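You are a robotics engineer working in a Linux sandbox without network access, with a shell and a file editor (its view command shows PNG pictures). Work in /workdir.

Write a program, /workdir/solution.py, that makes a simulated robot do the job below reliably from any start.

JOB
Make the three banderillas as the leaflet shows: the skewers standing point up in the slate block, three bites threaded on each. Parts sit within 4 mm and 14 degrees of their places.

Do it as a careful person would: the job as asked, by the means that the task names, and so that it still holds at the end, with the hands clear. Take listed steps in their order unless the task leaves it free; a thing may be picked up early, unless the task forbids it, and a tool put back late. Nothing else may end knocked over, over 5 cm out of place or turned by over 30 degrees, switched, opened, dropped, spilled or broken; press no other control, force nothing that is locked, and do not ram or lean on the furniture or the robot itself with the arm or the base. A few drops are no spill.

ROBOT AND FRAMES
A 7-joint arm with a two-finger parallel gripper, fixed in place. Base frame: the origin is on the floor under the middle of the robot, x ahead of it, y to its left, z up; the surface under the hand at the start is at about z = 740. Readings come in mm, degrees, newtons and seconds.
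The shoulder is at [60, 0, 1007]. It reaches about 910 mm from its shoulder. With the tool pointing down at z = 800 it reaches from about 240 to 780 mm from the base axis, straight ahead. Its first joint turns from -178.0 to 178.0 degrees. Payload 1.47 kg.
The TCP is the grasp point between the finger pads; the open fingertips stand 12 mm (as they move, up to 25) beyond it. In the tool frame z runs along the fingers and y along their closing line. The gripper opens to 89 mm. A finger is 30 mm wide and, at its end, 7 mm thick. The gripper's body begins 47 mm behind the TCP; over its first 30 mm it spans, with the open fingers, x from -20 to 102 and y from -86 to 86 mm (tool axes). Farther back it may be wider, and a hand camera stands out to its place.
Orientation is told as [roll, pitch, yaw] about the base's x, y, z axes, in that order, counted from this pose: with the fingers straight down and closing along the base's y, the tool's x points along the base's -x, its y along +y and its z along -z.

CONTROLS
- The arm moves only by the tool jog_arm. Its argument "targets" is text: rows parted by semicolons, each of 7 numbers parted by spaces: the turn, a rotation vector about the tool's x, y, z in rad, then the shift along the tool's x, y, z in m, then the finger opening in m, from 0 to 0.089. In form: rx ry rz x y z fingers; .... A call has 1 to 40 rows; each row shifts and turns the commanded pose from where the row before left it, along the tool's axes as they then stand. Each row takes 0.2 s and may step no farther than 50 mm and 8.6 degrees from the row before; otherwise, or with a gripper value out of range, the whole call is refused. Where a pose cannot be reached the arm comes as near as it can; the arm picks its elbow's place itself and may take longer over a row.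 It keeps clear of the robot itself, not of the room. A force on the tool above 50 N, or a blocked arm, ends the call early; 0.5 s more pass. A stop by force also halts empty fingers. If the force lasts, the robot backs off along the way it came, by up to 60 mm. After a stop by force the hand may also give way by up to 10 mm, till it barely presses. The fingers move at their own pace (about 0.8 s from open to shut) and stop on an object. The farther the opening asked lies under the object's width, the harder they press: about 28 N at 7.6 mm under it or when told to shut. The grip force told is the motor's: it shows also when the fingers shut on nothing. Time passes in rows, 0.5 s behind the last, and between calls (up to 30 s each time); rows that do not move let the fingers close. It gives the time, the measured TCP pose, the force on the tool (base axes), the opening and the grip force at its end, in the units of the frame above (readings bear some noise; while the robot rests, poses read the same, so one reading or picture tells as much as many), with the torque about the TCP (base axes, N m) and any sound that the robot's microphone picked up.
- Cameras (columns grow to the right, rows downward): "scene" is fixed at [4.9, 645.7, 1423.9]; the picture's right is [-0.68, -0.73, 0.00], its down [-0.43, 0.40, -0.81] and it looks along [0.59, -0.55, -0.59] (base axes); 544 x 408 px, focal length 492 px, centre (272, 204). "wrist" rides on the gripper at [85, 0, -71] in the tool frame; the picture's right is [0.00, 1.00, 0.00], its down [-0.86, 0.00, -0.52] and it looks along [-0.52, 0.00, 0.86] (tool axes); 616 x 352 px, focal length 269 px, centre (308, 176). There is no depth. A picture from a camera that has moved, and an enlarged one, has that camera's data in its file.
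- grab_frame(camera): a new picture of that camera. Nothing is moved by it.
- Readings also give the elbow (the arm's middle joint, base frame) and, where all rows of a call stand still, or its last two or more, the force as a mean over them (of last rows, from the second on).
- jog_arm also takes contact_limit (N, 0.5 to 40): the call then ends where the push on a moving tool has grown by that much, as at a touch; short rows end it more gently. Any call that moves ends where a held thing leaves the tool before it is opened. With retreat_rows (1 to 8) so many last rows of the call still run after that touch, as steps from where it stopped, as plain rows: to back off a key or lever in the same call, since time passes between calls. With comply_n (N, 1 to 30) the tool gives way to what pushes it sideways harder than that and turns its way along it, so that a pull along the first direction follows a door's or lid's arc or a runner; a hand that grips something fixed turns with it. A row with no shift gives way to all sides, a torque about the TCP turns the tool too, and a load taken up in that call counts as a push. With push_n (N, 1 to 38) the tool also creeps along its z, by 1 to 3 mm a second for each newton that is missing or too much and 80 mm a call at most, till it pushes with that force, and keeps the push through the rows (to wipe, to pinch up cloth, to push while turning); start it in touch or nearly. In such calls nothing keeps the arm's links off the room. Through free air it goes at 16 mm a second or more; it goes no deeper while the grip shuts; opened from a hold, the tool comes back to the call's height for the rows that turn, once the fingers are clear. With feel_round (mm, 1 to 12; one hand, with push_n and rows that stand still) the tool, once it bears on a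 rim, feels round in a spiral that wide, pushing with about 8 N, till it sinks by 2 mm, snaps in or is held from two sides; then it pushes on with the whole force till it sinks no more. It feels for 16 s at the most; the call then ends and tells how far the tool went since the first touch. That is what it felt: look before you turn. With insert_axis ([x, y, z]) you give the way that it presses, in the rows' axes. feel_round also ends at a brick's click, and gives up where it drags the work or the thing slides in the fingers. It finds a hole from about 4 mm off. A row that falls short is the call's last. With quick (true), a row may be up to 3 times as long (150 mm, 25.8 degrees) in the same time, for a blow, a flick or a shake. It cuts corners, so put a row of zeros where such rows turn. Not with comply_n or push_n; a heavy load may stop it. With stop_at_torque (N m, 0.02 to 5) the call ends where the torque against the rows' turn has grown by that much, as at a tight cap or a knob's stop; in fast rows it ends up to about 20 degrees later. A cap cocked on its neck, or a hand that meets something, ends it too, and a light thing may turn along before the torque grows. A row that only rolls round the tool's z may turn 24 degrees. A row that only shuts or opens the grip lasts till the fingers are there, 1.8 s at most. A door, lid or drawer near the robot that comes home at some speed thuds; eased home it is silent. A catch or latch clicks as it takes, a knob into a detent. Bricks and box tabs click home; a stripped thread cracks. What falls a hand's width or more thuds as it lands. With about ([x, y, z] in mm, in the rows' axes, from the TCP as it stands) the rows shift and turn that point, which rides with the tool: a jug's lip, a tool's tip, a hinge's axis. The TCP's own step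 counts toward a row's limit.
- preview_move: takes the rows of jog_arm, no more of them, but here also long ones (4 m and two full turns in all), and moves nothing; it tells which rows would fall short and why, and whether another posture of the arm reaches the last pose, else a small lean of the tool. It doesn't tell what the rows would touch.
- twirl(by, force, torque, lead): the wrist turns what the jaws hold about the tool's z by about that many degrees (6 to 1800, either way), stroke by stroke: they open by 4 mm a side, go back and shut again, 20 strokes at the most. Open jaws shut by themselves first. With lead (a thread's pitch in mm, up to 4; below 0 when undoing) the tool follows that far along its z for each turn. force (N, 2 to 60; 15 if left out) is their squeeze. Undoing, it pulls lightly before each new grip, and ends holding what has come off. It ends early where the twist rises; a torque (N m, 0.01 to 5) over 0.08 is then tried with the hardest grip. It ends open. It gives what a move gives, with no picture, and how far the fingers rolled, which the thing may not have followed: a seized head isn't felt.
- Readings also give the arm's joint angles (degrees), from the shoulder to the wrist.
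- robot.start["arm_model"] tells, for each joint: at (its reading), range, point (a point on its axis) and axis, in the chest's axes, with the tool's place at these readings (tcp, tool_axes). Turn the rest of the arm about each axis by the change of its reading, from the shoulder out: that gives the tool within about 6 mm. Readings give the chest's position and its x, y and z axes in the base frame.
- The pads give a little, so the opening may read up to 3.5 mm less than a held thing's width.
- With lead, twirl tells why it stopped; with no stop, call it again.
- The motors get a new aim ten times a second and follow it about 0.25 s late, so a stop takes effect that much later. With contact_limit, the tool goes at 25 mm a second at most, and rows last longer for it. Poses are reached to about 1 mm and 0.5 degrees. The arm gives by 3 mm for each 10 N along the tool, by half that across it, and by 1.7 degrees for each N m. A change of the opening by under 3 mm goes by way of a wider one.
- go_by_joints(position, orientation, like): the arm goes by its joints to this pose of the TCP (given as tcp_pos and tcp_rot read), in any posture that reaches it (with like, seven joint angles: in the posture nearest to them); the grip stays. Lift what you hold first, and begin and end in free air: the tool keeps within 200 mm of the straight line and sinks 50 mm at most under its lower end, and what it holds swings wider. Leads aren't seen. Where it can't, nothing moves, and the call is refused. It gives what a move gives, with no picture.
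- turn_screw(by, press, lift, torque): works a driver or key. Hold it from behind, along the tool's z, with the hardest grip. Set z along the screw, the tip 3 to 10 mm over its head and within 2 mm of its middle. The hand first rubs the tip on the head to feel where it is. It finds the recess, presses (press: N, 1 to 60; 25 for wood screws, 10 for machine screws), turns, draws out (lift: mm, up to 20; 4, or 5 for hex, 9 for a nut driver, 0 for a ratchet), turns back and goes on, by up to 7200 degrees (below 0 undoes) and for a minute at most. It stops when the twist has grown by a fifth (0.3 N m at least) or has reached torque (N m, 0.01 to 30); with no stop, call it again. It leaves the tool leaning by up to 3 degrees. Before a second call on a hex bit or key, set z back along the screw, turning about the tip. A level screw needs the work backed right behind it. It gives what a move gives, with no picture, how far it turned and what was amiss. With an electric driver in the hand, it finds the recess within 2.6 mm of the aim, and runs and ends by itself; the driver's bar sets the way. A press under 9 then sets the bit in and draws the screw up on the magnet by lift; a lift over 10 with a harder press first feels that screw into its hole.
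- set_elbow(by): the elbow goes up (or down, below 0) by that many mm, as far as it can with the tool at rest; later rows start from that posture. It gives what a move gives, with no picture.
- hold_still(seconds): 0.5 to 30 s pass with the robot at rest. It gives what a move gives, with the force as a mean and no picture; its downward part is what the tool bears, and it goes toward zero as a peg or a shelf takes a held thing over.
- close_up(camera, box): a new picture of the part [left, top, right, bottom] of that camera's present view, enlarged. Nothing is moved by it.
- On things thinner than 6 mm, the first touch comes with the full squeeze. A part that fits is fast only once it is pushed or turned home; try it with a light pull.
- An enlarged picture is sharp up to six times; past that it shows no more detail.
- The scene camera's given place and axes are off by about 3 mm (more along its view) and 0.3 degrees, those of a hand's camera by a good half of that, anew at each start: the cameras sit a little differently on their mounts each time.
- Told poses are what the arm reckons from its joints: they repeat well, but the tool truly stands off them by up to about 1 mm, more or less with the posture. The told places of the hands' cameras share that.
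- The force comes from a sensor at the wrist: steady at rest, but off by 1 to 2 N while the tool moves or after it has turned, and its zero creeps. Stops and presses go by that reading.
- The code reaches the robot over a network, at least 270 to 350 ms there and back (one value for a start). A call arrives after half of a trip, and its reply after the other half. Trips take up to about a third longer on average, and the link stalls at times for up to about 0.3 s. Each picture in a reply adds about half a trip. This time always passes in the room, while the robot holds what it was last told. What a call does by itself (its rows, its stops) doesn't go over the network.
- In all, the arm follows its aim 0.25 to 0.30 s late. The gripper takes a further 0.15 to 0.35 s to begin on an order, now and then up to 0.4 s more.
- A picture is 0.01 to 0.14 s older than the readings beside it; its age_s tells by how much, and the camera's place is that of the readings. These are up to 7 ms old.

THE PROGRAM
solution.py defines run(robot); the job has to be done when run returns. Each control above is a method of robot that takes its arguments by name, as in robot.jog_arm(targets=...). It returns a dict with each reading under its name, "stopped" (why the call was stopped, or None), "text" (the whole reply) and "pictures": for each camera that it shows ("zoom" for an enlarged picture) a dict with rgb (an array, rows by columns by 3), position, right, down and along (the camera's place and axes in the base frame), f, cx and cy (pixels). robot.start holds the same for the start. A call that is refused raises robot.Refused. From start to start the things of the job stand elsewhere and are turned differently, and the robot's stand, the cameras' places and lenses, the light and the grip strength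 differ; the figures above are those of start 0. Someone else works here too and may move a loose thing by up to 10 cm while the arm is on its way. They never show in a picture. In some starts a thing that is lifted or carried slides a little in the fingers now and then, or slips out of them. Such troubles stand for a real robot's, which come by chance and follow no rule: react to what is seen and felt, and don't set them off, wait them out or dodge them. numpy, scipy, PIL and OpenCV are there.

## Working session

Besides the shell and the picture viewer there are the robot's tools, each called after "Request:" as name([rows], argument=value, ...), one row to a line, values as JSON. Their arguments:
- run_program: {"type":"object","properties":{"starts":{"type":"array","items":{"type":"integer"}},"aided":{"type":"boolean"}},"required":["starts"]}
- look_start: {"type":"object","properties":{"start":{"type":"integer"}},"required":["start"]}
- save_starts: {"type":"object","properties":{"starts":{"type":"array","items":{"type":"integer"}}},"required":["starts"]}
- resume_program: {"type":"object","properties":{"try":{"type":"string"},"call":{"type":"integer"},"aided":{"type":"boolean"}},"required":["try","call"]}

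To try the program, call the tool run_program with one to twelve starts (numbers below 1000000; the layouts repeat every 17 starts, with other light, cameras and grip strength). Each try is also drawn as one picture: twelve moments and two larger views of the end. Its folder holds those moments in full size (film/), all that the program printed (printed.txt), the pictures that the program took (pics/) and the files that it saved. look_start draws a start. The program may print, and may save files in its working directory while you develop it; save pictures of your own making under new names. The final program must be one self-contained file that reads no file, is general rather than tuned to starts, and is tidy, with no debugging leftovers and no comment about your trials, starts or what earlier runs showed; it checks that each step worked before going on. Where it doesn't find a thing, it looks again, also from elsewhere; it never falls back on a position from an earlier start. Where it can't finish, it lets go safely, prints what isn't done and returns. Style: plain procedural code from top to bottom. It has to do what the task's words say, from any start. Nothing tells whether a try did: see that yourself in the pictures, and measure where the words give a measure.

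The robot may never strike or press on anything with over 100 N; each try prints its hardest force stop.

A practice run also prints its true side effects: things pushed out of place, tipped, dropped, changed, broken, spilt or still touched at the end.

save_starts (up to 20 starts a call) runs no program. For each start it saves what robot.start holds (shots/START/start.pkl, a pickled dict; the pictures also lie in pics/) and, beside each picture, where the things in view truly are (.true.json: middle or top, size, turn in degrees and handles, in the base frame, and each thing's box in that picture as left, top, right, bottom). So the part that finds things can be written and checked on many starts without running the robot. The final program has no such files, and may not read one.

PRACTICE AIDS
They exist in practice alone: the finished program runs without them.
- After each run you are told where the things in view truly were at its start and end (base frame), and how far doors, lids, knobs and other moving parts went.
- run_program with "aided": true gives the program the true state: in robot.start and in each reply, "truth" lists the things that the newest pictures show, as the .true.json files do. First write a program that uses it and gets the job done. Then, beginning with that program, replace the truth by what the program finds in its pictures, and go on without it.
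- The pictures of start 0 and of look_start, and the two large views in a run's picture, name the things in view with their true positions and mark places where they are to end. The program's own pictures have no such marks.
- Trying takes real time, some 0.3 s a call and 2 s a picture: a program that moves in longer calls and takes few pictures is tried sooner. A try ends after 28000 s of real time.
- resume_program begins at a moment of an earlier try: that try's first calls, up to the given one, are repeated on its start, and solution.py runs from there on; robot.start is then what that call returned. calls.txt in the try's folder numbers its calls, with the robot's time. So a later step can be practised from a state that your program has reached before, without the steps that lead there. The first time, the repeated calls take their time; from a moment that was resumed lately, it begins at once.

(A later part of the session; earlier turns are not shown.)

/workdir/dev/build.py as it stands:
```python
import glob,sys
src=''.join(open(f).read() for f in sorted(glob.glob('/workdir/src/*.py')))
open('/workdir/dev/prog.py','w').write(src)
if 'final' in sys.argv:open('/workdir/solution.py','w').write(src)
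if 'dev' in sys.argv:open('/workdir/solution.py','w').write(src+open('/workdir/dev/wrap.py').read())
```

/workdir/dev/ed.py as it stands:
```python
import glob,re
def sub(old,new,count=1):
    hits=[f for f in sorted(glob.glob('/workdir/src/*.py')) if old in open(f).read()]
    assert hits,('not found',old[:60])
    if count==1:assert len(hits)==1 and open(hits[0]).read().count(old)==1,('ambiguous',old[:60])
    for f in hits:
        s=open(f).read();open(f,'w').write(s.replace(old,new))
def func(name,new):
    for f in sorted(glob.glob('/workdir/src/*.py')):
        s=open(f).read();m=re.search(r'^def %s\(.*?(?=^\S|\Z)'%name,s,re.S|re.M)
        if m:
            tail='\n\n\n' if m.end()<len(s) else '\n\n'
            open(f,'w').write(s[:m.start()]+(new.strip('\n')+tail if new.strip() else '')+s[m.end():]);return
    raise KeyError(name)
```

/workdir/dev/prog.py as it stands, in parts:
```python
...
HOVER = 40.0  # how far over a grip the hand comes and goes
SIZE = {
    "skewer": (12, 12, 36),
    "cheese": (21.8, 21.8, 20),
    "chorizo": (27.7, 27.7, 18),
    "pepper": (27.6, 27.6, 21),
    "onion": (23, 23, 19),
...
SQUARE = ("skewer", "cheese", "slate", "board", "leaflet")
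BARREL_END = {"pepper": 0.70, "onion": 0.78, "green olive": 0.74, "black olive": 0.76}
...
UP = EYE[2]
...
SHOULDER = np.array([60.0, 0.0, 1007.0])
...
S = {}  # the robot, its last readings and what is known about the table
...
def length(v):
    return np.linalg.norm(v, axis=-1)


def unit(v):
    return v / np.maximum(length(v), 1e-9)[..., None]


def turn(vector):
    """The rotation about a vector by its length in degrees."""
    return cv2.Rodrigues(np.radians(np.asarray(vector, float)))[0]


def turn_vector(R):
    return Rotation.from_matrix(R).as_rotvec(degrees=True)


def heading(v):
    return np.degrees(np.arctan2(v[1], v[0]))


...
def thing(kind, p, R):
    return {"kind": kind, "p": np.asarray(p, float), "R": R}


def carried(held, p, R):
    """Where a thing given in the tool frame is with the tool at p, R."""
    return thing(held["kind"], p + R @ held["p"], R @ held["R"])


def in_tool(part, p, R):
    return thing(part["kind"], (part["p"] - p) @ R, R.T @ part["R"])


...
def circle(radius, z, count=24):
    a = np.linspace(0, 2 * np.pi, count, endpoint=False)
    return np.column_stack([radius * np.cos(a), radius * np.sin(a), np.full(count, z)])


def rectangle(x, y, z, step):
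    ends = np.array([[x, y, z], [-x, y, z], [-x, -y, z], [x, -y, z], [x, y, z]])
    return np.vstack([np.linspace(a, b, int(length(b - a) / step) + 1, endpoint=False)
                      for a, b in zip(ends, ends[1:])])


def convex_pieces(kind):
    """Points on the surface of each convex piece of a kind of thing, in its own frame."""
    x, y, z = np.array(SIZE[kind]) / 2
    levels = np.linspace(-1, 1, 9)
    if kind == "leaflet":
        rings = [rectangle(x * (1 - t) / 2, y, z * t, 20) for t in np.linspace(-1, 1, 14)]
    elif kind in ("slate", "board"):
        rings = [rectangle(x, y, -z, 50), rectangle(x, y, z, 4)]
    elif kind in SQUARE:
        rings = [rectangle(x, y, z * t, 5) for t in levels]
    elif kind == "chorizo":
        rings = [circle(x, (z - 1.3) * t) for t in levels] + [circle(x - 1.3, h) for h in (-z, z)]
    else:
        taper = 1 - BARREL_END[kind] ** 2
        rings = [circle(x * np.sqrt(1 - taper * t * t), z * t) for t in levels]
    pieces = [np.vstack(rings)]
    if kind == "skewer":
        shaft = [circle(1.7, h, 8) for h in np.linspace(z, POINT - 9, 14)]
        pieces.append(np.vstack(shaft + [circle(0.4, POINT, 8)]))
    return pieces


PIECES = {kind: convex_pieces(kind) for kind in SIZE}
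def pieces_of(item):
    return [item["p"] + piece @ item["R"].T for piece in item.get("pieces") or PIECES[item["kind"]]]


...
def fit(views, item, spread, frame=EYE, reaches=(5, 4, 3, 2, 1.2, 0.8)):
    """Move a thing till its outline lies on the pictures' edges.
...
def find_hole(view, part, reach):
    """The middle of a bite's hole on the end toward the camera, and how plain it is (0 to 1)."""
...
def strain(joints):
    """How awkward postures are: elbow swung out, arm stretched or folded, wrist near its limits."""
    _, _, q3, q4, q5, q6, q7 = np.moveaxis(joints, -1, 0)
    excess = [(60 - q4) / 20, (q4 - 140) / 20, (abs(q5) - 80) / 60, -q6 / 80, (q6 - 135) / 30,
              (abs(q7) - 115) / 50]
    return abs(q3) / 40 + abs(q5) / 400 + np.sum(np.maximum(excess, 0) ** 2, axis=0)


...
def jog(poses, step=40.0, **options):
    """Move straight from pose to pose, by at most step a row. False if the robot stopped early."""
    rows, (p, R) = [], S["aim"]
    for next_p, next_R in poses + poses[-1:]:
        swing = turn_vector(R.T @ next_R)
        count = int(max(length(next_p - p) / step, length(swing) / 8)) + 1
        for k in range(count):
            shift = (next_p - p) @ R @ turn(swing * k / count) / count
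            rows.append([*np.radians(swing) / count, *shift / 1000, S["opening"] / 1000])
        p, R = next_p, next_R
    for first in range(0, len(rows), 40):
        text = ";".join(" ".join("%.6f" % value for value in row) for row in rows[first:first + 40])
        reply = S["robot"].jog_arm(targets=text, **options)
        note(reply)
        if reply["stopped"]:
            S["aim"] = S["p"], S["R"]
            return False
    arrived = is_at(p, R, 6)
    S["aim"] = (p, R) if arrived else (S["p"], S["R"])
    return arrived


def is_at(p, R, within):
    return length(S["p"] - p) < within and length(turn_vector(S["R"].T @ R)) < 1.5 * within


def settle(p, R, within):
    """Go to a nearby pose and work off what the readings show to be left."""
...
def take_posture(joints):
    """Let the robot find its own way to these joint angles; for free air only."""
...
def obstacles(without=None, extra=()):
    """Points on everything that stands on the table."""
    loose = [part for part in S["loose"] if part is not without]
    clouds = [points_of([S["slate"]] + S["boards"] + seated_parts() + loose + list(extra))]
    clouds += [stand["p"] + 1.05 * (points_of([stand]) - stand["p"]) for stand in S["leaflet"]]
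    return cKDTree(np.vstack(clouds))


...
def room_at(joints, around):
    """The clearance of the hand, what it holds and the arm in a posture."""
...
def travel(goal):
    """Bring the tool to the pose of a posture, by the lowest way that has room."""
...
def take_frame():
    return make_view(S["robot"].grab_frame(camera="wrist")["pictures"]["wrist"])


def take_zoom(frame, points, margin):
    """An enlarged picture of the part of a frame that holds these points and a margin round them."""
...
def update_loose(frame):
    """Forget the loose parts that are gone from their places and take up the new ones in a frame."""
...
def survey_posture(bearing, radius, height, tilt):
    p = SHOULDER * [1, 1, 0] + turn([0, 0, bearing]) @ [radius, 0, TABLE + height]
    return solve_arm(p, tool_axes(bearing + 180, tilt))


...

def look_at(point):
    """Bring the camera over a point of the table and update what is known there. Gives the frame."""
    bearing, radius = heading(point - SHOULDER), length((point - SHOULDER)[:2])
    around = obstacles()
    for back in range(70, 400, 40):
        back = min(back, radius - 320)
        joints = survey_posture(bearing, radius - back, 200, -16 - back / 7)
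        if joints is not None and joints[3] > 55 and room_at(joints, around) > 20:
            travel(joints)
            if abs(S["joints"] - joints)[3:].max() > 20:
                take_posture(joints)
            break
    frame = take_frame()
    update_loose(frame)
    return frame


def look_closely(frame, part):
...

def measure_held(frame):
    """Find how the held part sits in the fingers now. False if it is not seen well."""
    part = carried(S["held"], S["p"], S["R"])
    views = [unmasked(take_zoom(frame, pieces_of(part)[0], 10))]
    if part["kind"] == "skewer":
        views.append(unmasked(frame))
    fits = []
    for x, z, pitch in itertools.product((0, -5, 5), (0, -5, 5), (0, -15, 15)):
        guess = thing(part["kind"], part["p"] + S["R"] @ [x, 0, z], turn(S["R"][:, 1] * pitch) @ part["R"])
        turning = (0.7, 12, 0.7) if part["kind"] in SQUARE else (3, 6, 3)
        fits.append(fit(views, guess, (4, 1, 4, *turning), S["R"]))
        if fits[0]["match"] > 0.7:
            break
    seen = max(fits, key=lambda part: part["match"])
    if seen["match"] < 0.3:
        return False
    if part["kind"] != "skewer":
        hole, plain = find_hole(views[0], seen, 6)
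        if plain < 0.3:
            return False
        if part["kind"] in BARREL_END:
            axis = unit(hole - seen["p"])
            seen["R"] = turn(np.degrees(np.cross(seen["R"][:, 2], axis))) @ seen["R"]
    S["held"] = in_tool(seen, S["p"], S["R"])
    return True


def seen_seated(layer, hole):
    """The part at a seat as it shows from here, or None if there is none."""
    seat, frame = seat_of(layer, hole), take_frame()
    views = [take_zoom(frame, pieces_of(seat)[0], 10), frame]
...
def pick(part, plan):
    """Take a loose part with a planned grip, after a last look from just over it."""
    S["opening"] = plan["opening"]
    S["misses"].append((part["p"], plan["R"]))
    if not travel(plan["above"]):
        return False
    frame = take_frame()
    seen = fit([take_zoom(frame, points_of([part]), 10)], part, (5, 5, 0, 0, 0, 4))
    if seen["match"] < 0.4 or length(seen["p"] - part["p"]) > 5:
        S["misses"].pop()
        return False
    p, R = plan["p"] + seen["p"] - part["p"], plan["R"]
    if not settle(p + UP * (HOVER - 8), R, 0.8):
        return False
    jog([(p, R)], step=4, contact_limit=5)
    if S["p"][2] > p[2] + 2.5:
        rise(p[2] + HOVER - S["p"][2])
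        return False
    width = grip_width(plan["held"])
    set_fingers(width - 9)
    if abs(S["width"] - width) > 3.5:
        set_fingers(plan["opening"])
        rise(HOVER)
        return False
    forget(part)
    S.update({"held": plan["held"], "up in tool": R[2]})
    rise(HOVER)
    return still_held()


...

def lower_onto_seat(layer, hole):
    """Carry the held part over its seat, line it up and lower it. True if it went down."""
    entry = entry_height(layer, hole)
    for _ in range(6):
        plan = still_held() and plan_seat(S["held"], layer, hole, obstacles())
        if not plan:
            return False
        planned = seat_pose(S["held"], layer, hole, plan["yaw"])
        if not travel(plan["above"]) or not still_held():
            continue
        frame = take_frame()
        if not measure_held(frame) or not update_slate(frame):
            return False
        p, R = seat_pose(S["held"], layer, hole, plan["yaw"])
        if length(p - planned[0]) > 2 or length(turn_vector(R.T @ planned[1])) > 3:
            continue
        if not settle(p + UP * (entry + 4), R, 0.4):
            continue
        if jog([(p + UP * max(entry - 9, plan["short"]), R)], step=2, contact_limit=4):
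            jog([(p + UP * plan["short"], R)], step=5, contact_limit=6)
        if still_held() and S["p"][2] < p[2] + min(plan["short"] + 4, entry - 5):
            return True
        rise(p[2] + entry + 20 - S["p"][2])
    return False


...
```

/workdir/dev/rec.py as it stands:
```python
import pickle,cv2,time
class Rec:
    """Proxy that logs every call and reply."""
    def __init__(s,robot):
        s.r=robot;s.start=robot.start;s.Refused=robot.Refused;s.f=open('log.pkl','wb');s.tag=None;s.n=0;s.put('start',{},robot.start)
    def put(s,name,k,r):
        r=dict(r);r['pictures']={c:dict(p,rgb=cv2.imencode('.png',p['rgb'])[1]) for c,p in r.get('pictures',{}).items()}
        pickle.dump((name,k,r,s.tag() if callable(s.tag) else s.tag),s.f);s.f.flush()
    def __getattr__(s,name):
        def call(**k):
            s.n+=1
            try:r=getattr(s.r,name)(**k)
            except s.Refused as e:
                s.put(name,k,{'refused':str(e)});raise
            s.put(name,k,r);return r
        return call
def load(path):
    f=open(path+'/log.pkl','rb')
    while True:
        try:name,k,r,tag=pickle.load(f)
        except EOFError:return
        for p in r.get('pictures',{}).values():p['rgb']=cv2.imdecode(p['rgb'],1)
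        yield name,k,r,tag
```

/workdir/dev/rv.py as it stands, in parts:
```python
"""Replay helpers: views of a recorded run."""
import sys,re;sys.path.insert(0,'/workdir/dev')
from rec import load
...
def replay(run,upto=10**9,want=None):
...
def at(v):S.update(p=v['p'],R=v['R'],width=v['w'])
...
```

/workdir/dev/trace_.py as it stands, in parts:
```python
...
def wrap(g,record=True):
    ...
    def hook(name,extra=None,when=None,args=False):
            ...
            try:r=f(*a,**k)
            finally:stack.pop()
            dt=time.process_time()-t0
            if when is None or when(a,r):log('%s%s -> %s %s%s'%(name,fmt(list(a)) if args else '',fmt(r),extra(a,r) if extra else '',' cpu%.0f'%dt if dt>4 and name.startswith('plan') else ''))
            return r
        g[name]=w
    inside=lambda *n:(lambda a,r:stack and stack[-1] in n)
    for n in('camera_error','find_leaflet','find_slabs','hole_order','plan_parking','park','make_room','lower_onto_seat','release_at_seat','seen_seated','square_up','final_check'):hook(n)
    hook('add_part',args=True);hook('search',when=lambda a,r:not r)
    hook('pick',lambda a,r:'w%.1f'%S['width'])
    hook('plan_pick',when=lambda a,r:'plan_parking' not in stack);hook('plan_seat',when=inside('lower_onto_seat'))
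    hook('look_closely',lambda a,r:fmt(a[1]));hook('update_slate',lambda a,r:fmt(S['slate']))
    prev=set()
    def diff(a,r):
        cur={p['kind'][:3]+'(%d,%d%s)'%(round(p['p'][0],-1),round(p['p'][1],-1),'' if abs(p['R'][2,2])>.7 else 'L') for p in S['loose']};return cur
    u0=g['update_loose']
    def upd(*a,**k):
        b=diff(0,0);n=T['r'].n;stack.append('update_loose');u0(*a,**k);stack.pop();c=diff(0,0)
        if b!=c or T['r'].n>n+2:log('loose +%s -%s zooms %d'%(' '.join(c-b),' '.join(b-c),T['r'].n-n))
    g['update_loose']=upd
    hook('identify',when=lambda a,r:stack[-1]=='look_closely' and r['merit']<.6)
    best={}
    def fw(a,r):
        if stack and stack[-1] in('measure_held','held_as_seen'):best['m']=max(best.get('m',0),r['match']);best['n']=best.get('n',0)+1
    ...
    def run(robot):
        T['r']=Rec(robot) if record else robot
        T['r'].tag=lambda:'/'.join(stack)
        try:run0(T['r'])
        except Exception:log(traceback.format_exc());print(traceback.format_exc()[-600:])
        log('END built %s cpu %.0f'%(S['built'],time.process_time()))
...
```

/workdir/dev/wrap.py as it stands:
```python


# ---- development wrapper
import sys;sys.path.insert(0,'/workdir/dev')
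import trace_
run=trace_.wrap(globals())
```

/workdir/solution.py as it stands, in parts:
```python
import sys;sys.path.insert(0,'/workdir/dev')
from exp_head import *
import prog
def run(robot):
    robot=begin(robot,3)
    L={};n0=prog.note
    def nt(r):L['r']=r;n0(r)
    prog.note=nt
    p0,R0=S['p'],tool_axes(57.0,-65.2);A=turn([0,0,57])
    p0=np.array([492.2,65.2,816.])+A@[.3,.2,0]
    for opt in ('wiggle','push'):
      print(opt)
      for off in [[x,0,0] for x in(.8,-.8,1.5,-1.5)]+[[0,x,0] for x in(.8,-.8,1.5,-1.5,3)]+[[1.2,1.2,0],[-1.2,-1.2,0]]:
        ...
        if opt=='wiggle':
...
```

View /workdir/pics/a.png

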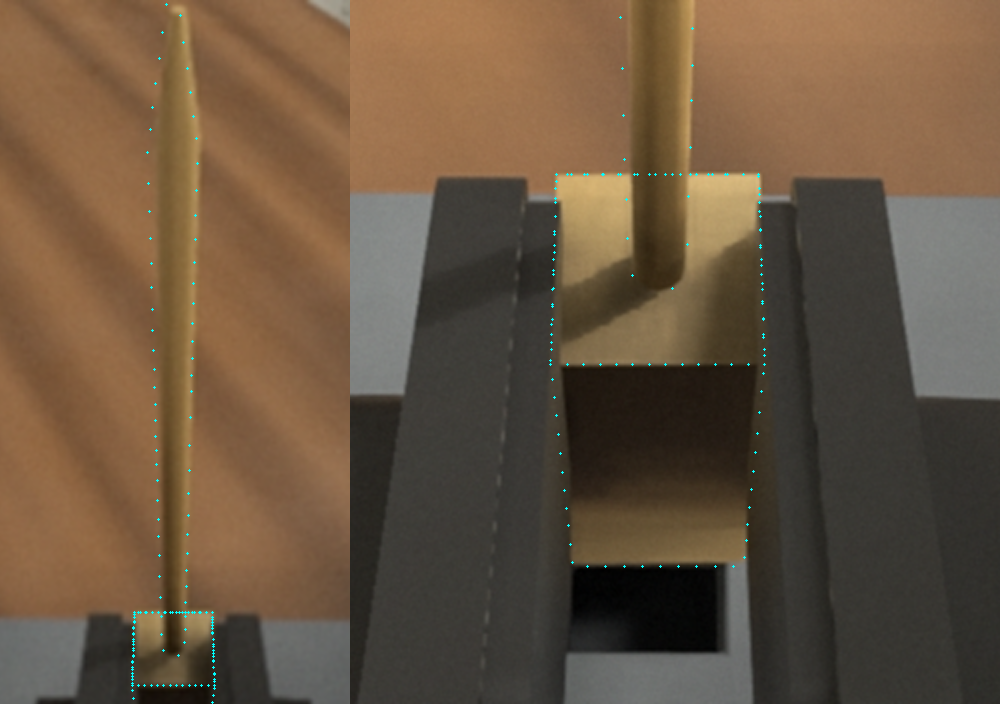

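```bash
cd /workdir; cat > /tmp/e.py <<'E'
import sys;sys.path.insert(0,'dev')
from ed import *
sub('circle(1.7, h, 8)','circle(1.5, h, 8)')
func('settle','')
sub('''    arrived = is_at(p, R, 6)
    S["aim"] = (p, R) if arrived else (S["p"], S["R"])
    return arrived
''','''    # The joints' play shows in each reading, so the readings correct the aim only by half.
    miss, twist = S["p"] - p, turn_vector(S["R"] @ R.T)
    arrived = length(miss) < 6 and length(twist) < 6
    share = 0.5 if arrived else 1.0
    S["aim"] = p + share * miss, turn(share * twist) @ R
    return arrived
''')
func('is_at','')
sub('''    if not settle(p + UP * (HOVER - 8), R, 0.8):
        return False
''','''    if not jog([(p + UP * (HOVER - 8), R)]):
        return False
''')
sub('''        if not settle(p + UP * (entry + 4), R, 0.4):
            continue
        if jog([(p + UP * max(entry - 9, plan["short"]), R)], step=2, contact_limit=4):
            jog([(p + UP * plan["short"], R)], step=5, contact_limit=6)
''','''        if not jog([(p + UP * (entry + 12), R), (p + UP * (entry + 4), R)], step=10):
            continue
        if layer == 0:
            wiggle = [(p + turn([0, 0, 60 * k]) @ [1.0, 0, entry + 1 - k / 4], R) for k in range(26)]
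            jog(wiggle + [(p + UP * plan["short"], R)], step=2, contact_limit=12)
        elif jog([(p + UP * (entry - 9), R)], step=2, contact_limit=4):
            jog([(p + UP * plan["short"], R)], step=5, contact_limit=6)
''')
func('measure_held','''
def measure_held(frame):
    """Find how the held part sits in the fingers now. False if it is not seen well."""
    part = carried(S["held"], S["p"], S["R"])
    kind = part["kind"]
    views, pieces = [take_zoom(frame, pieces_of(part)[0], 10)], PIECES[kind]
    if kind == "skewer":
        views.append(frame)
    if kind in SQUARE:
        pieces = pieces + [rectangle(*np.array(SIZE[kind]) / 2, 5)]
    fits = []
    for x, z, pitch in itertools.product((0, -5, 5), (0, -5, 5), (0, -15, 15)):
        guess = thing(kind, part["p"] + S["R"] @ [x, 0, z], turn(S["R"][:, 1] * pitch) @ part["R"])
        turning = (0.7, 12, 0.7) if kind in SQUARE else (3, 6, 3)
        fits.append(fit(views, dict(guess, pieces=pieces), (2, 1, 2, *turning), S["R"]))
        if fits[0]["match"] > 0.7:
            break
    seen = max(fits, key=lambda part: part["match"])
    if seen["match"] < 0.3:
        return False
    if kind != "skewer":
        hole, plain = find_hole(views[0], seen, 6)
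        if plain < 0.3:
            return False
        if kind in BARREL_END:
            axis = unit(hole - seen["p"])
            seen["R"] = turn(np.degrees(np.cross(seen["R"][:, 2], axis))) @ seen["R"]
    S["held"] = in_tool(seen, S["p"], S["R"])
    return True
''')
func('look_at','''
def look_at(point):
    """Bring the camera over a point of the table and update what is known there. Gives the frame."""
    bearing, radius = heading(point - SHOULDER), length((point - SHOULDER)[:2])
    around = obstacles()
    for back in range(70, 400, 40):
        back = min(back, radius - 370)
        joints = survey_posture(bearing, radius - back, 200, -16 - back / 7)
        if joints is not None and joints[3] > 55 and strain(joints) < 1.5 and room_at(joints, around) > 20:
            travel(joints)
            if abs(S["joints"] - joints)[2:].max() > 25:
                take_posture(joints)
            break
    frame = take_frame()
    update_loose(frame)
    return frame
''')
E
python /tmp/e.py; python dev/build.py; cat > /tmp/a.py <<'E'
import sys;sys.path.insert(0,'dev')
from rv import *
for run in('016_start0','016_start2'):
  V=replay(run,200,lambda i,t:t.endswith(('measure_held','lower_onto_seat','park')))
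  for i,v in V.items():
    if v['tag'] and v['tag'].endswith('measure_held'):
        at(v);S['held']=thing('skewer',[-6.8,0,29.7],turn([0,115,0]));prog.take_zoom=lambda *a:v
        f0=fit;M=[]
        prog.fit=lambda *a:M.append(f0(*a)) or M[-1]
        ok=measure_held(V[i-1]);h=S['held'];print(i,ok,h['p'].round(1),(h['p']-18*h['R'][:,2]).round(1),turn_vector(h['R']@turn([0,-115,0])).round(1),len(M),round(M[0]['match'],2))
E
python /tmp/a.py | awk 'NR%2'
```

```text
42 True [-7.1 -0.5 28.5] [-23.4  -0.5  36.1] [0.2 0.1 0.1] 1 0.77
48 True [-7.3 -0.4 28.9] [-23.5  -0.4  36.5] [0.1 0.3 0.1] 1 0.76
64 True [-7.2 -0.8 29. ] [-23.5  -0.9  36.7] [0.2 0.3 0.2] 1 0.76
81 True [-7.3 -0.8 28.8] [-23.6  -0.9  36.5] [0.2 0.3 0.2] 1 0.75
104 True [-7.6 -0.6 29.2] [-23.8  -0.6  37. ] [0.1 0.8 0. ] 1 0.78
120 True [-8.1 -0.8 29.1] [-24.3  -0.8  36.9] [0.1 0.8 0.2] 1 0.74
130 True [-7.8 -0.4 29. ] [-24.   -0.4  36.9] [0.  1.  0.1] 1 0.77
155 True [-8.6 -0.4 28.1] [-25.   -0.4  35.5] [-0.1 -0.6 -0.1] 1 0.78
167 True [-8.6 -0.2 27.8] [-25.   -0.2  35.2] [-0.2 -0.6 -0.1] 1 0.8
182 True [-8.9  0.2 27.7] [-25.3   0.2  35.2] [-0.1 -0.7 -0.1] 1 0.79
193 True [-8.9 -0.6 28.2] [-25.3  -0.6  35.6] [-0.  -0.6  0. ] 1 0.76
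45 True [-7.5  0.5 30.4] [-23.7   0.5  38.2] [-0.   0.5  0. ] 1 0.75
51 True [-7.3  0.3 30.7] [-23.6   0.3  38.4] [0.  0.6 0.1] 1 0.77
63 True [-7.3  0.4 30.4] [-23.5   0.3  38.2] [0.1 0.6 0.1] 1 0.76
91 True [-7.5  0.5 30.7] [-23.7   0.4  38.7] [0.1 1.1 0.3] 1 0.71
103 True [-7.7  0.5 30.8] [-23.9   0.4  38.7] [0.1 1.1 0.3] 1 0.73
113 True [-7.8  0.2 30.5] [-23.9   0.1  38.6] [0.  1.5 0.3] 1 0.75
130 True [-7.8  0.4 30.6] [-23.9   0.3  38.6] [0.1 1.5 0.2] 1 0.73
150 True [-11.8   0.6  32.9] [-28.2   0.7  40.4] [-0.2 -0.5 -0.2] 27 0.69
161 True [-10.8   0.8  31.5] [-27.1   0.9  39.2] [-0.2  0.2 -0.3] 27 0.69
167 True [-10.1   0.8  31.7] [-26.4   0.8  39.5] [-0.2  0.5 -0.2] 27 0.65
187 True [-9.3  0.7 31.9] [-25.5   0.8  39.8] [-0.3  1.  -0.3] 27 0.7
193 True [-9.4  0.3 32. ] [-25.6   0.4  39.9] [-0.3  0.9 -0.3] 27 0.68
```

```bash
cd /workdir; python - <<'E'
s=open('dev/trace_.py').read()
s=s.replace("    hook('add_part',args=True);","""    hook('add_part',args=True)
    a0=g['add_part'];fails=[0]
    def add(*a):
        r=a0(*a);fails[0]=0 if r else fails[0]+1
        if fails[0]>=5 and record:raise RuntimeError('dev abort')
        return r
    g['add_part']=add
    """)
s=s.replace("print(traceback.format_exc()[-600:])","print(traceback.format_exc()[-100:])")
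open('dev/trace_.py','w').write(s)
E
python dev/build.py dev
```

```text
(no output)
```

Request:
run_program(starts=[0,2], aided=true)

```text
start 0: the program ran to its end; ended at 384 s after 234 calls; force stops 0; side effects: none; picture: runs/021_start0/film.png
truly, at the start (base frame, mm): slate block middle [412.0, 88.0, 756.0], turned 147.0 degrees; skewer middle [666.0, 247.0, 746.0], turned 87.0 degrees; cheese cube middle [671.0, 378.0, 750.0], turned 39.0 degrees; cherry pepper middle [458.0, 381.0, 760.0], turned 58.0 degrees; green olive middle [582.0, 116.0, 753.0], turned -57.0 degrees; skewer middle [755.0, -63.0, 746.0], turned 111.0 degrees; chorizo piece middle [888.0, -94.0, 749.0], turned 174.0 degrees; cocktail onion middle [711.0, 190.0, 749.0], turned 10.0 degrees; black olive middle [660.0, -332.0, 751.0], turned -42.0 degrees; skewer middle [709.0, -227.0, 746.0], turned 82.0 degrees; cheese cube middle [616.0, 51.0, 750.0], turned 89.0 degrees; cherry pepper middle [492.0, -94.0, 750.0], turned 55.0 degrees; green olive middle [534.0, -343.0, 753.0], turned 166.0 degrees; small board middle [595.0, -180.0, 745.0], turned -90.0 degrees
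truly, at the end (base frame, mm): slate block middle [412.0, 88.0, 756.0], turned 147.0 degrees; skewer middle [479.0, 45.0, 814.0], turned -124.0 degrees; cheese cube middle [340.0, 124.0, 782.0], turned -33.0 degrees; cherry pepper middle [458.0, 381.0, 760.0], turned 58.0 degrees; green olive middle [582.0, 116.0, 753.0], turned -57.0 degrees; skewer middle [302.0, 64.0, 762.0], turned 57.0 degrees; cocktail onion middle [711.0, 190.0, 749.0], turned 10.0 degrees; black olive middle [660.0, -332.0, 751.0], turned -42.0 degrees; skewer middle [412.0, 88.0, 814.0], turned -123.0 degrees; cheese cube middle [479.0, 45.0, 798.0], turned 58.0 degrees; cherry pepper middle [492.0, -94.0, 750.0], turned 55.0 degrees; green olive middle [534.0, -343.0, 753.0], turned 166.0 degrees; small board middle [495.0, 344.0, 745.0], turned -109.0 degrees; small board middle [595.0, -180.0, 745.0], turned -90.0 degrees
('dev abort')
                              ^^^^^^^^^^^^^^^^^^^^^^^^^^^^^^^
RuntimeError: dev abort

start 2: the program ran to its end; ended at 448 s after 236 calls; force stops 0; side effects: none; picture: runs/021_start2/film.png
truly, at the start (base frame, mm): slate block middle [422.0, 177.0, 756.0], turned -28.0 degrees; skewer middle [688.0, 405.0, 746.0], turned 92.0 degrees; cheese cube middle [588.0, 534.0, 760.0], turned -74.0 degrees; cherry pepper middle [687.0, 71.0, 750.0], turned -137.0 degrees; green olive middle [601.0, 437.0, 763.0], turned 28.0 degrees; skewer middle [746.0, -74.0, 746.0], turned 95.0 degrees; chorizo piece middle [448.0, -114.0, 759.0], turned 153.0 degrees; cocktail onion middle [693.0, 202.0, 749.0], turned -155.0 degrees; black olive middle [651.0, -156.0, 751.0], turned 1.0 degrees; skewer middle [710.0, -101.0, 746.0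], turned 90.0 degrees; cheese cube middle [638.0, 129.0, 750.0], turned 92.0 degrees; cherry pepper middle [800.0, -20.0, 750.0], turned -151.0 degrees; green olive middle [683.0, 251.0, 753.0], turned -123.0 degrees; small board middle [503.0, -104.0, 745.0], turned -104.0 degrees
truly, at the end (base frame, mm): slate block middle [422.0, 177.0, 756.0], turned -28.0 degrees; cheese cube middle [588.0, 534.0, 760.0], turned -74.0 degrees; cherry pepper middle [687.0, 71.0, 750.0], turned -137.0 degrees; green olive middle [601.0, 437.0, 763.0], turned 28.0 degrees; skewer middle [422.0, 177.0, 814.0], turned -118.0 degrees; chorizo piece middle [448.0, -114.0, 759.0], turned 153.0 degrees; cocktail onion middle [693.0, 202.0, 749.0], turned -155.0 degrees; black olive middle [651.0, -156.0, 751.0], turned 1.0 degrees; skewer middle [465.0, 86.0, 778.0], turned -16.0 degrees; cheese cube middle [385.0, 374.0, 750.0], turned 139.0 degrees; cherry pepper middle [800.0, -20.0, 750.0], turned -151.0 degrees; green olive middle [683.0, 251.0, 753.0], turned -123.0 degrees; small board middle [555.0, 462.0, 745.0], turned -69.0 degrees
('dev abort')
                              ^^^^^^^^^^^^^^^^^^^^^^^^^^^^^^^
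RuntimeError: dev abort
```

```bash
cd /workdir; cat > dev/tr.sh <<'E'
#!/bin/bash
# tr.sh run from to
awk -v a=${2:-0} -v b=${3:-99999} '$1+0>=a && $1+0<=b' /workdir/runs/$1/trace.txt | grep -E '^[0-9]' | sed -E 's/ ax\[0.0, 0.0, 1.0\]//; s/, /,/g; s/ -> / /; s/ +/ /g; s/stopped in (row [0-9]+).*/\1/; s/^([0-9]+) [0-9]+s/\1/' | cut -c1-170
E
chmod +x dev/tr.sh; dev/tr.sh 021_start0 28 200
```

```text
28 hole_order [0,1,2] 
31 look_closely True skewer[667.3,291.8,746.0] ax[-0.05,-1.0,0.0] yaw-93 ma0.89 me0.93
31 plan_pick {cost=1.27 p=[666.3,273.0,770.0] R=(y86 t25 r0) above=[18,43,1,86,32,46,90] opening=26.00 direct=True} 
34 fit skewer[668.4,291.0,746.0] ax[-0.06,-1.0,0.0] yaw-93 ma0.77 me0.93 
36 lower True err[-0.0,-0.1,0.4] F[0.0,-0.2,-0.1]
38 pick True w12.0
38 plan_seat {cost=1.19 yaw=90 short=8 above=[26,49,-1,82,-30,108,155]} 
41 measure_held True skewer[-7.2,-0.7,29.3] ax[0.9,0.01,-0.44] yaw0 w12.0 {m=0.76 n=1}
41 update_slate True slate[413.4,89.4,755.8] yaw147 ma0.87
43 lower True err[0.6,-0.1,0.4] F[-0.5,-0.1,0.2]
43 lower_onto_seat True 
46 seen_seated skewer[480.3,46.7,771.4] yaw147 ma0.54 
47 release_at_seat True 
47 add_part[0,0] True 
50 look_closely True skewer[714.9,-183.0,746.0] ax[-0.14,-0.99,0.0] yaw-98 ma0.88 me0.91
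50 plan_pick {cost=1.66 p=[712.3,-201.3,769.6] R=(y81 t20 r0) above=[-23,60,0,52,20,74,68] opening=26.00 direct=True} 
53 fit skewer[715.6,-185.0,746.0] ax[-0.14,-0.99,0.0] yaw-97 ma0.74 me0.91 
55 lower True err[0.1,-0.1,0.3] F[0.3,0.1,0.1]
57 pick True w12.0
57 plan_seat {cost=1.40 yaw=90 short=8 above=[34,47,-2,89,-24,111,161]} 
60 measure_held True skewer[-10.3,-0.7,27.9] ax[0.93,0.01,-0.36] yaw0 w12.0 {m=0.73 n=1}
60 update_slate True slate[413.5,88.8,755.6] yaw147 ma0.77
62 lower True err[0.5,0.2,0.1] F[-2.4,1.9,0.9]
62 lower_onto_seat True 
65 seen_seated skewer[412.9,89.2,769.5] yaw147 ma0.55 
66 release_at_seat True 
66 add_part[0,1] True 
69 look_closely True skewer[739.2,-21.4,746.0] ax[0.35,-0.94,0.0] yaw-69 ma0.92 me0.93
69 plan_pick {cost=2.74 p=[746.0,-38.7,769.6] R=(y95 t20 r0) above=[-10,61,0,50,20,75,69] opening=34.04 direct=True} 
72 fit skewer[740.2,-22.3,746.0] ax[0.35,-0.94,0.0] yaw-69 ma0.79 me0.93 
74 lower True err[-0.0,0.3,0.2] F[0.3,-0.1,0.2]
76 pick True w12.0
76 plan_seat {cost=1.66 yaw=90 short=8 above=[48,42,-9,97,-14,108,164]} 
79 measure_held True skewer[-11.0,-0.7,27.8] ax[0.94,0.01,-0.35] yaw0 w12.0 {m=0.71 n=1}
79 update_slate True slate[413.3,89.0,755.9] yaw147 ma0.95
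79 plan_seat {cost=1.53 yaw=90 short=6 above=[47,42,-8,98,-14,108,164]} 
82 measure_held True skewer[-11.4,-1.2,27.7] ax[0.94,0.01,-0.35] yaw0 w12.0 {m=0.74 n=1}
82 update_slate True slate[413.5,89.0,755.9] yaw147 ma0.96
84 lower True err[0.0,0.5,-0.6] F[0.0,-0.6,0.1]
84 lower_onto_seat True 
87 seen_seated skewer[345.5,132.6,770.5] yaw147 ma0.57 
88 release_at_seat True 
88 add_part[0,2] True 
88 hole_order [0,2,1] 
90 take_posture True [5,-9,0,141,0,21,0]
92 look_closely True cheese[615.5,51.2,750.0] yaw88 ma0.89 me1.41
92 plan_pick {cost=1.01 p=[615.4,49.3,770.1] R=(y-91 t-30 r0) above=[-6,30,1,105,38,53,-119] opening=35.80 direct=True} 
95 fit cheese[615.8,50.1,750.0] yaw88 ma0.94 me1.41 
97 lower True err[0.2,-0.7,-0.1] F[-0.1,-0.5,0.1]
99 pick True w22.0
99 plan_seat {cost=0.58 yaw=90 short=0 above=[17,11,0,110,-19,83,146]} 
102 measure_held True cheese[-8.4,-0.0,19.0] ax[0.5,-0.0,-0.86] yaw0 w22.0 {m=0.82 n=1 h=0.63}
102 update_slate True slate[413.6,88.3,755.9] yaw147 ma0.93
104 STOP [482.9,47.0,906.0] F[-0.3,0.1,0.8] row 6
104 lower False err[0.9,0.2,8.4] F[-0.3,0.1,0.8]
105 plan_seat {cost=0.33 yaw=270 short=0 above=[-4,-14,0,145,41,42,-91]} 
108 measure_held True cheese[-8.8,0.2,19.3] ax[0.5,-0.0,-0.86] yaw0 w22.0 {m=0.87 n=1 h=0.66}
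108 update_slate True slate[412.0,87.7,756.1] yaw147 ma0.96
110 lower True err[0.2,-0.7,0.4] F[0.0,0.0,-0.1]
111 lower True err[0.0,0.1,0.4] F[0.0,0.1,0.0]
111 lower_onto_seat True 
114 seen_seated cheese[479.5,44.7,796.8] yaw147 ma0.84 
115 release_at_seat True 
115 add_part[1,0] True 
118 look_closely True cheese[670.4,378.5,750.0] yaw39 ma0.91 me1.42
118 plan_pick {cost=1.13 p=[668.9,377.3,770.1] R=(y-140 t-30 r0) above=[32,43,0,94,15,14,-21] opening=35.80 direct=True} 
121 fit cheese[670.4,378.5,750.0] yaw39 ma0.00 me1.42 
121 pick False w35.6
121 add_part[1,2] False 
124 loose +che(680,460) -che(670,380) zooms 1
124 add_part[1,2] False 
127 look_closely True cheese[677.0,458.9,750.0] yaw26 ma0.90 me1.42
127 plan_pick {cost=1.13 p=[675.3,458.0,770.1] R=(y-153 t-30 r0) above=[37,53,0,76,-14,22,23] opening=35.80 direct=True} 
128 travel True q[50,54,-17,76,14,23,6] plan[37,53,0,76,-14,22,23]
130 fit cheese[677.7,458.8,750.0] yaw26 ma0.93 me1.42 
132 lower True err[0.2,0.0,0.4] F[-0.1,-0.1,0.1]
134 pick True w22.0
134 plan_seat {cost=1.02 yaw=90 short=0 above=[27,-4,6,128,-11,84,160]} 
137 measure_held True cheese[-1.2,-0.0,10.2] ax[0.75,-0.0,-0.66] yaw0 w22.0 {m=0.86 n=27 h=0.62}
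137 update_slate True slate[413.1,88.8,756.2] yaw147 ma0.92
137 plan_seat {cost=1.30 yaw=90 short=0 above=[38,13,-1,115,-15,98,164]} 
140 measure_held True cheese[-0.8,-0.0,9.1] ax[0.73,-0.0,-0.68] yaw0 w22.0 {m=0.97 n=1 h=0.68}
140 update_slate True slate[412.7,89.0,756.2] yaw147 ma0.84
141 plan_seat {cost=1.30 yaw=90 short=0 above=[37,12,0,116,-15,97,164]} 
142 travel False q[87,19,-54,118,-5,94,153] plan[37,12,0,116,-15,97,164]
142 plan_seat {cost=1.30 yaw=90 short=0 above=[37,12,0,116,-15,97,164]} 
145 measure_held True cheese[-0.3,-0.0,9.0] ax[0.74,-0.0,-0.67] yaw0 w22.0 {m=0.94 n=1 h=0.70}
145 update_slate True slate[412.8,88.9,756.2] yaw147 ma0.88
146 plan_seat {cost=1.30 yaw=90 short=0 above=[38,12,-1,116,-15,98,164]} 
147 travel False q[88,20,-55,117,-5,94,152] plan[38,12,-1,116,-15,98,164]
147 plan_seat {cost=1.30 yaw=90 short=0 above=[38,12,-1,116,-15,98,164]} 
150 measure_held True cheese[-0.6,-0.0,8.9] ax[0.73,0.0,-0.69] yaw0 w22.0 {m=0.96 n=1 h=0.69}
150 update_slate True slate[412.6,89.0,756.2] yaw147 ma0.81
151 lower_onto_seat False 
153 measure_held True cheese[-0.8,-0.0,9.3] ax[0.73,0.0,-0.68] yaw0 w22.0 {m=0.97 n=1 h=0.77}
153 plan_parking {p=[335.3,393.2,771.4] R=(y-125 t-47 r0) above=[55,25,0,155,0,-47,0]} 
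154 travel False q[42,28,15,155,6,-50,-9] plan[55,25,0,155,0,-47,0]
155 STOP [332.0,391.5,771.7] F[-0.2,-0.3,0.5] row 7
155 lower False err[0.2,0.4,31.7] F[-0.2,-0.3,0.5]
157 park None 
157 add_part[1,2] False 
161 look_closely True cheese[338.3,400.3,750.0] yaw-35 ma0.87 me1.40
161 plan_pick {cost=1.34 p=[336.7,401.4,770.1] R=(y144 t-30 r0) above=[67,22,0,118,-38,53,128] opening=35.80 direct=True} 
164 fit cheese[338.5,401.2,750.0] yaw-35 ma0.92 me1.40 
166 lower True err[-0.1,0.3,-0.2] F[-0.1,-0.1,0.3]
168 pick True w22.0
168 plan_seat {cost=1.07 yaw=90 short=0 above=[24,-4,9,128,-11,84,160]} 
171 measure_held True cheese[-0.3,0.0,10.1] ax[0.68,-0.0,-0.73] yaw0 w22.0 {m=0.81 n=27 h=0.56}
171 update_slate True slate[412.7,88.6,756.1] yaw147 ma0.82
171 plan_seat {cost=1.29 yaw=90 short=0 above=[41,8,-5,119,-14,94,163]} 
174 measure_held True cheese[0.8,0.0,9.4] ax[0.71,0.0,-0.7] yaw0 w22.0 {m=0.94 n=1 h=0.64}
174 update_slate True slate[412.5,88.3,756.0] yaw147 ma0.78
175 plan_seat {cost=1.29 yaw=90 short=0 above=[36,11,1,117,-15,96,164]} 
176 travel False q[42,11,-6,118,-14,94,163] plan[36,11,1,117,-15,96,164]
176 plan_seat {cost=1.29 yaw=90 short=0 above=[36,11,1,117,-15,96,164]} 
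179 measure_held True cheese[0.7,0.0,9.3] ax[0.71,0.0,-0.71] yaw0 w22.0 {m=0.96 n=1 h=0.74}
179 update_slate True slate[412.4,88.7,756.1] yaw147 ma0.79
180 plan_seat {cost=1.29 yaw=90 short=0 above=[35,10,2,118,-15,95,164]} 
181 travel False q[42,10,-5,119,-14,94,163] plan[35,10,2,118,-15,95,164]
181 plan_seat {cost=1.29 yaw=90 short=0 above=[35,10,2,118,-15,95,164]} 
184 measure_held True cheese[0.7,0.0,9.6] ax[0.72,0.0,-0.7] yaw0 w22.0 {m=0.99 n=1 h=0.69}
184 update_slate True slate[412.4,88.5,756.0] yaw147 ma0.82
186 STOP [349.8,138.1,894.2] F[0.8,0.4,0.0] row 4
186 lower False err[0.8,0.3,10.9] F[0.8,0.4,0.0]
187 lower_onto_seat False 
189 measure_held True cheese[0.8,0.0,9.3] ax[0.71,0.0,-0.7] yaw0 w22.0 {m=0.94 n=1 h=0.72}
189 plan_parking {p=[335.3,393.2,770.5] R=(y-125 t-45 r0) above=[55,23,0,155,0,-43,0]} 
190 travel True q[80,25,-28,155,-13,-44,17] plan[55,23,0,155,0,-43,0]
191 lower True err[-0.9,0.8,0.7] F[0.0,0.6,0.7]
193 park None 
193 add_part[1,2] False 
196 look_closely True cheese[340.4,402.6,750.0] yaw54 ma0.83 me1.38
196 plan_pick {cost=1.29 p=[339.3,401.1,770.1] R=(y-125 t-30 r0) above=[56,12,0,149,2,-10,-1] opening=35.80 direct=True} 
199 fit cheese[340.6,402.6,750.0] yaw54 ma0.91 me1.38 
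```

View /workdir/runs/021_start0/film.png

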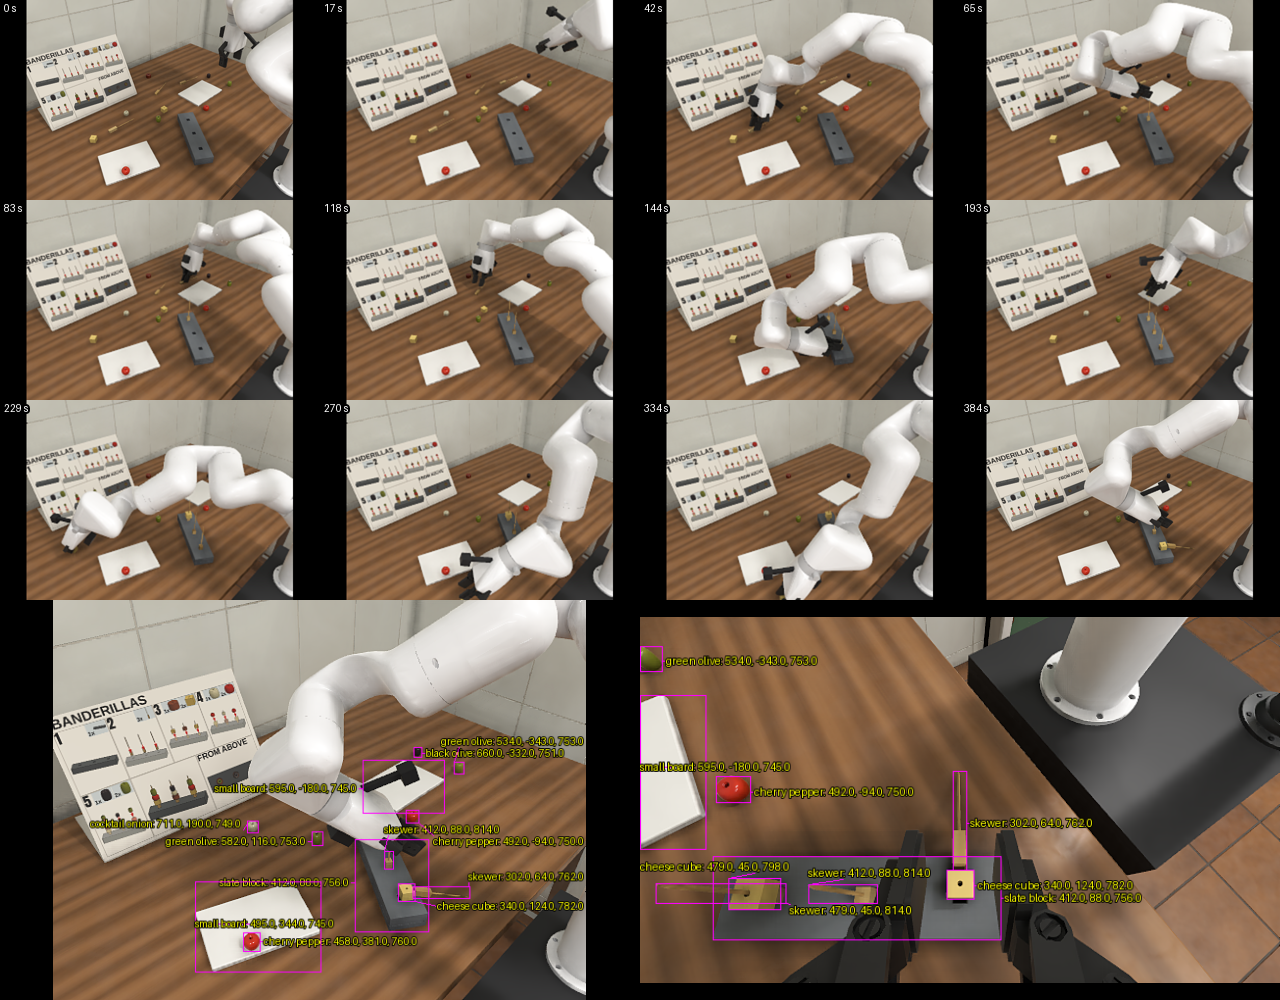

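```bash
cd /workdir; cat > dev/tru.py <<'E'
"""tru.py run from to: truth of parts near the tool / changes."""
import sys;sys.path.insert(0,'/workdir/dev')
from rv import *
V=replay(sys.argv[1],int(sys.argv[3]),lambda i,t:False);seen=set()
for i,v in V.items():
    if 'truth' not in v['r']:continue
    new=[t for t in v['truth'] if (t['name'],tuple(t['centre']),t['tilt']) not in seen]
    seen|={(t['name'],tuple(t['centre']),t['tilt']) for t in new}
    if i>=int(sys.argv[2]) and new:
        print(i,*['%s%s t%d y%d%s;'%(t['name'][:6],np.int32(t['centre']).tolist(),t['tilt'],t['yaw'],' tool%s'%((t['centre']-v['p'])@v['R']).round(1) if length(t['centre']-v['p'])<45 else '') for t in new])
E
python dev/tru.py 021_start0 84 240; python dev/rv.py 021_start0 3 101 102 108 136 137 140
```

```text
84 skewer[344, 131, 819] t1 y-122 tool[30.4  0.2 15.1];
85 skewer[344, 131, 814] t0 y-123 tool[25.7  0.2 16.8];
98 cheese[616, 50, 750] t0 y88 tool[-7.9 -0.1 18.6];
99 cheese[617, 50, 790] t0 y88 tool[-7.6  0.4 18.6];
100 cheese[480, 44, 906] t0 y-123 tool[-7.3 -0.1 18.7];
103 cheese[480, 44, 891] t0 y-123 tool[-6.9 -0.  18.6];
104 cheese[481, 44, 886] t0 y-123 tool[-7.  -0.  19.1];
106 cheese[480, 45, 906] t0 y56 tool[-8.   0.  18.2];
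109 cheese[479, 45, 891] t1 y57 tool[-7.6 -0.2 18.7];
110 cheese[480, 45, 878] t1 y57 tool[-7.5  0.  19.5];
111 skewer[479, 46, 814] t1 y-124 tool[-0.3 -0.8  6.4]; cheese[480, 46, 799] t1 y57 tool[-7.4  0.  19.5];
112 cheese[479, 45, 798] t0 y58 tool[-9.  -0.1 19.8];
119 cheese[677, 449, 750] t0 y26;
120 cheese[678, 459, 750] t0 y26;
133 cheese[678, 458, 750] t0 y26 tool[-8.8  0.8 18.5];
134 cheese[678, 458, 790] t0 y26 tool[-8.9  0.9 18.6];
135 cheese[344, 132, 904] t0 y-122 tool[-9.2 -0.1 18.9];
136 cheese[343, 131, 904] t0 y-122 tool[-8.   0.2 19.6];
138 cheese[344, 132, 894] t18 y-123 tool[-8.9  0.4 18.5];
140 cheese[344, 131, 894] t18 y-123 tool[-8.3 -0.2 19.1];
141 cheese[347, 133, 886] t17 y-123 tool[-8.6 -0.2 18.3]; skewer[346, 132, 813] t2 y-123;
142 cheese[343, 129, 887] t17 y-123 tool[-9.  -0.8 19.1]; skewer[345, 131, 814] t1 y-123;
143 cheese[344, 131, 892] t17 y-123 tool[-8.7  0.1 18.5]; skewer[345, 131, 814] t0 y-123;
144 cheese[344, 130, 892] t17 y-123 tool[-8.1 -0.4 19.1];
146 cheese[347, 132, 886] t18 y-123 tool[-8.4 -0.4 18.2]; skewer[346, 132, 813] t1 y-123;
147 cheese[343, 130, 887] t18 y-122 tool[-8.9  0.2 18.8]; skewer[346, 132, 814] t1 y-123;
148 cheese[344, 130, 891] t18 y-123 tool[-9.  -0.4 18.7];
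151 cheese[347, 132, 886] t16 y-123 tool[-8.1 -0.2 18.5];
154 cheese[336, 397, 769] t17 y55 tool[-9.3  0.1 18.5];
155 cheese[337, 398, 753] t17 y55 tool[-8.2  0.4 18.7];
156 cheese[339, 401, 750] t0 y55 tool[-7.9  0.3 23.4];
168 cheese[338, 401, 790] t0 y55 tool[-7.9  0.  18.4];
169 cheese[346, 132, 906] t0 y-33 tool[-8.5 -0.3 18.6];
172 cheese[346, 131, 895] t13 y-33 tool[-7.3 -0.2 18.8];
175 cheese[348, 133, 885] t15 y-32 tool[-8.  -0.3 19.1];
176 cheese[342, 129, 885] t16 y-33 tool[-7.9 -0.  18.4]; skewer[343, 129, 814] t2 y-123;
177 cheese[345, 131, 893] t16 y-33 tool[-7.9 -0.1 19.1]; skewer[345, 132, 814] t0 y-123;
181 cheese[341, 129, 886] t15 y-33 tool[-7.3  0.1 18.5]; skewer[344, 129, 814] t2 y-123;
182 cheese[346, 132, 894] t15 y-33 tool[-8.   0.1 18.5];
183 cheese[346, 131, 894] t15 y-33 tool[-7.4 -0.4 19.1];
185 cheese[345, 131, 878] t15 y-33 tool[-7.3 -0.1 18.9]; skewer[344, 131, 814] t1 y-123;
186 cheese[346, 131, 876] t16 y-33 tool[-7.4 -0.6 18.5]; skewer[344, 130, 814] t0 y-123;
187 cheese[345, 131, 894] t16 y-33 tool[-7.8  0.3 18.8]; skewer[344, 130, 832] t1 y-123;
190 cheese[338, 399, 778] t15 y145 tool[-8.   0.5 18.1]; skewer[339, 122, 834] t0 y-121;
191 cheese[339, 400, 753] t16 y145 tool[-7.7  0.4 18.1];
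192 cheese[341, 403, 750] t0 y145 tool[-6.6  0.3 22.1];
203 cheese[341, 403, 790] t0 y145 tool[-8.2  0.1 18.7];
204 cheese[345, 130, 906] t0 y-32 tool[-7.9  0.  18.6]; skewer[338, 122, 834] t0 y-121;
207 cheese[346, 132, 901] t20 y-33 tool[-7.8 -0.3 18.7]; skewer[338, 122, 833] t0 y-121;
208 cheese[346, 132, 901] t21 y-33 tool[-7.8 -0.3 18.7]; skewer[338, 122, 833] t1 y-121;
210 cheese[342, 128, 889] t25 y-33 tool[-7.7  0.  19.1]; skewer[336, 118, 834] t4 y-121;
212 cheese[342, 128, 890] t25 y-33 tool[-6.9  0.  18.5];
213 cheese[343, 129, 874] t25 y-33 tool[-7.6 -0.  18.4];
214 cheese[343, 129, 863] t25 y-33 tool[-6.9  0.  18.5]; skewer[336, 118, 834] t5 y-121;
215 cheese[344, 129, 815] t26 y-33 tool[-7.6  0.  18.8]; skewer[333, 112, 833] t11 y-122 tool[19.   0.  24.2];
216 cheese[343, 129, 892] t25 y-33 tool[-7.4 -0.3 18.5]; skewer[302, 64, 762] t110 y57;
217 cheese[343, 129, 892] t26 y-33 tool[-7.3 -0.4 18.3];
220 cheese[343, 129, 876] t25 y-33 tool[-7.3 -0.1 18.4];
222 cheese[343, 129, 786] t25 y-33 tool[-7.5 -0.  18.4];
223 cheese[340, 124, 782] t0 y-33 tool[-7.1 -0.3 25.4];
```

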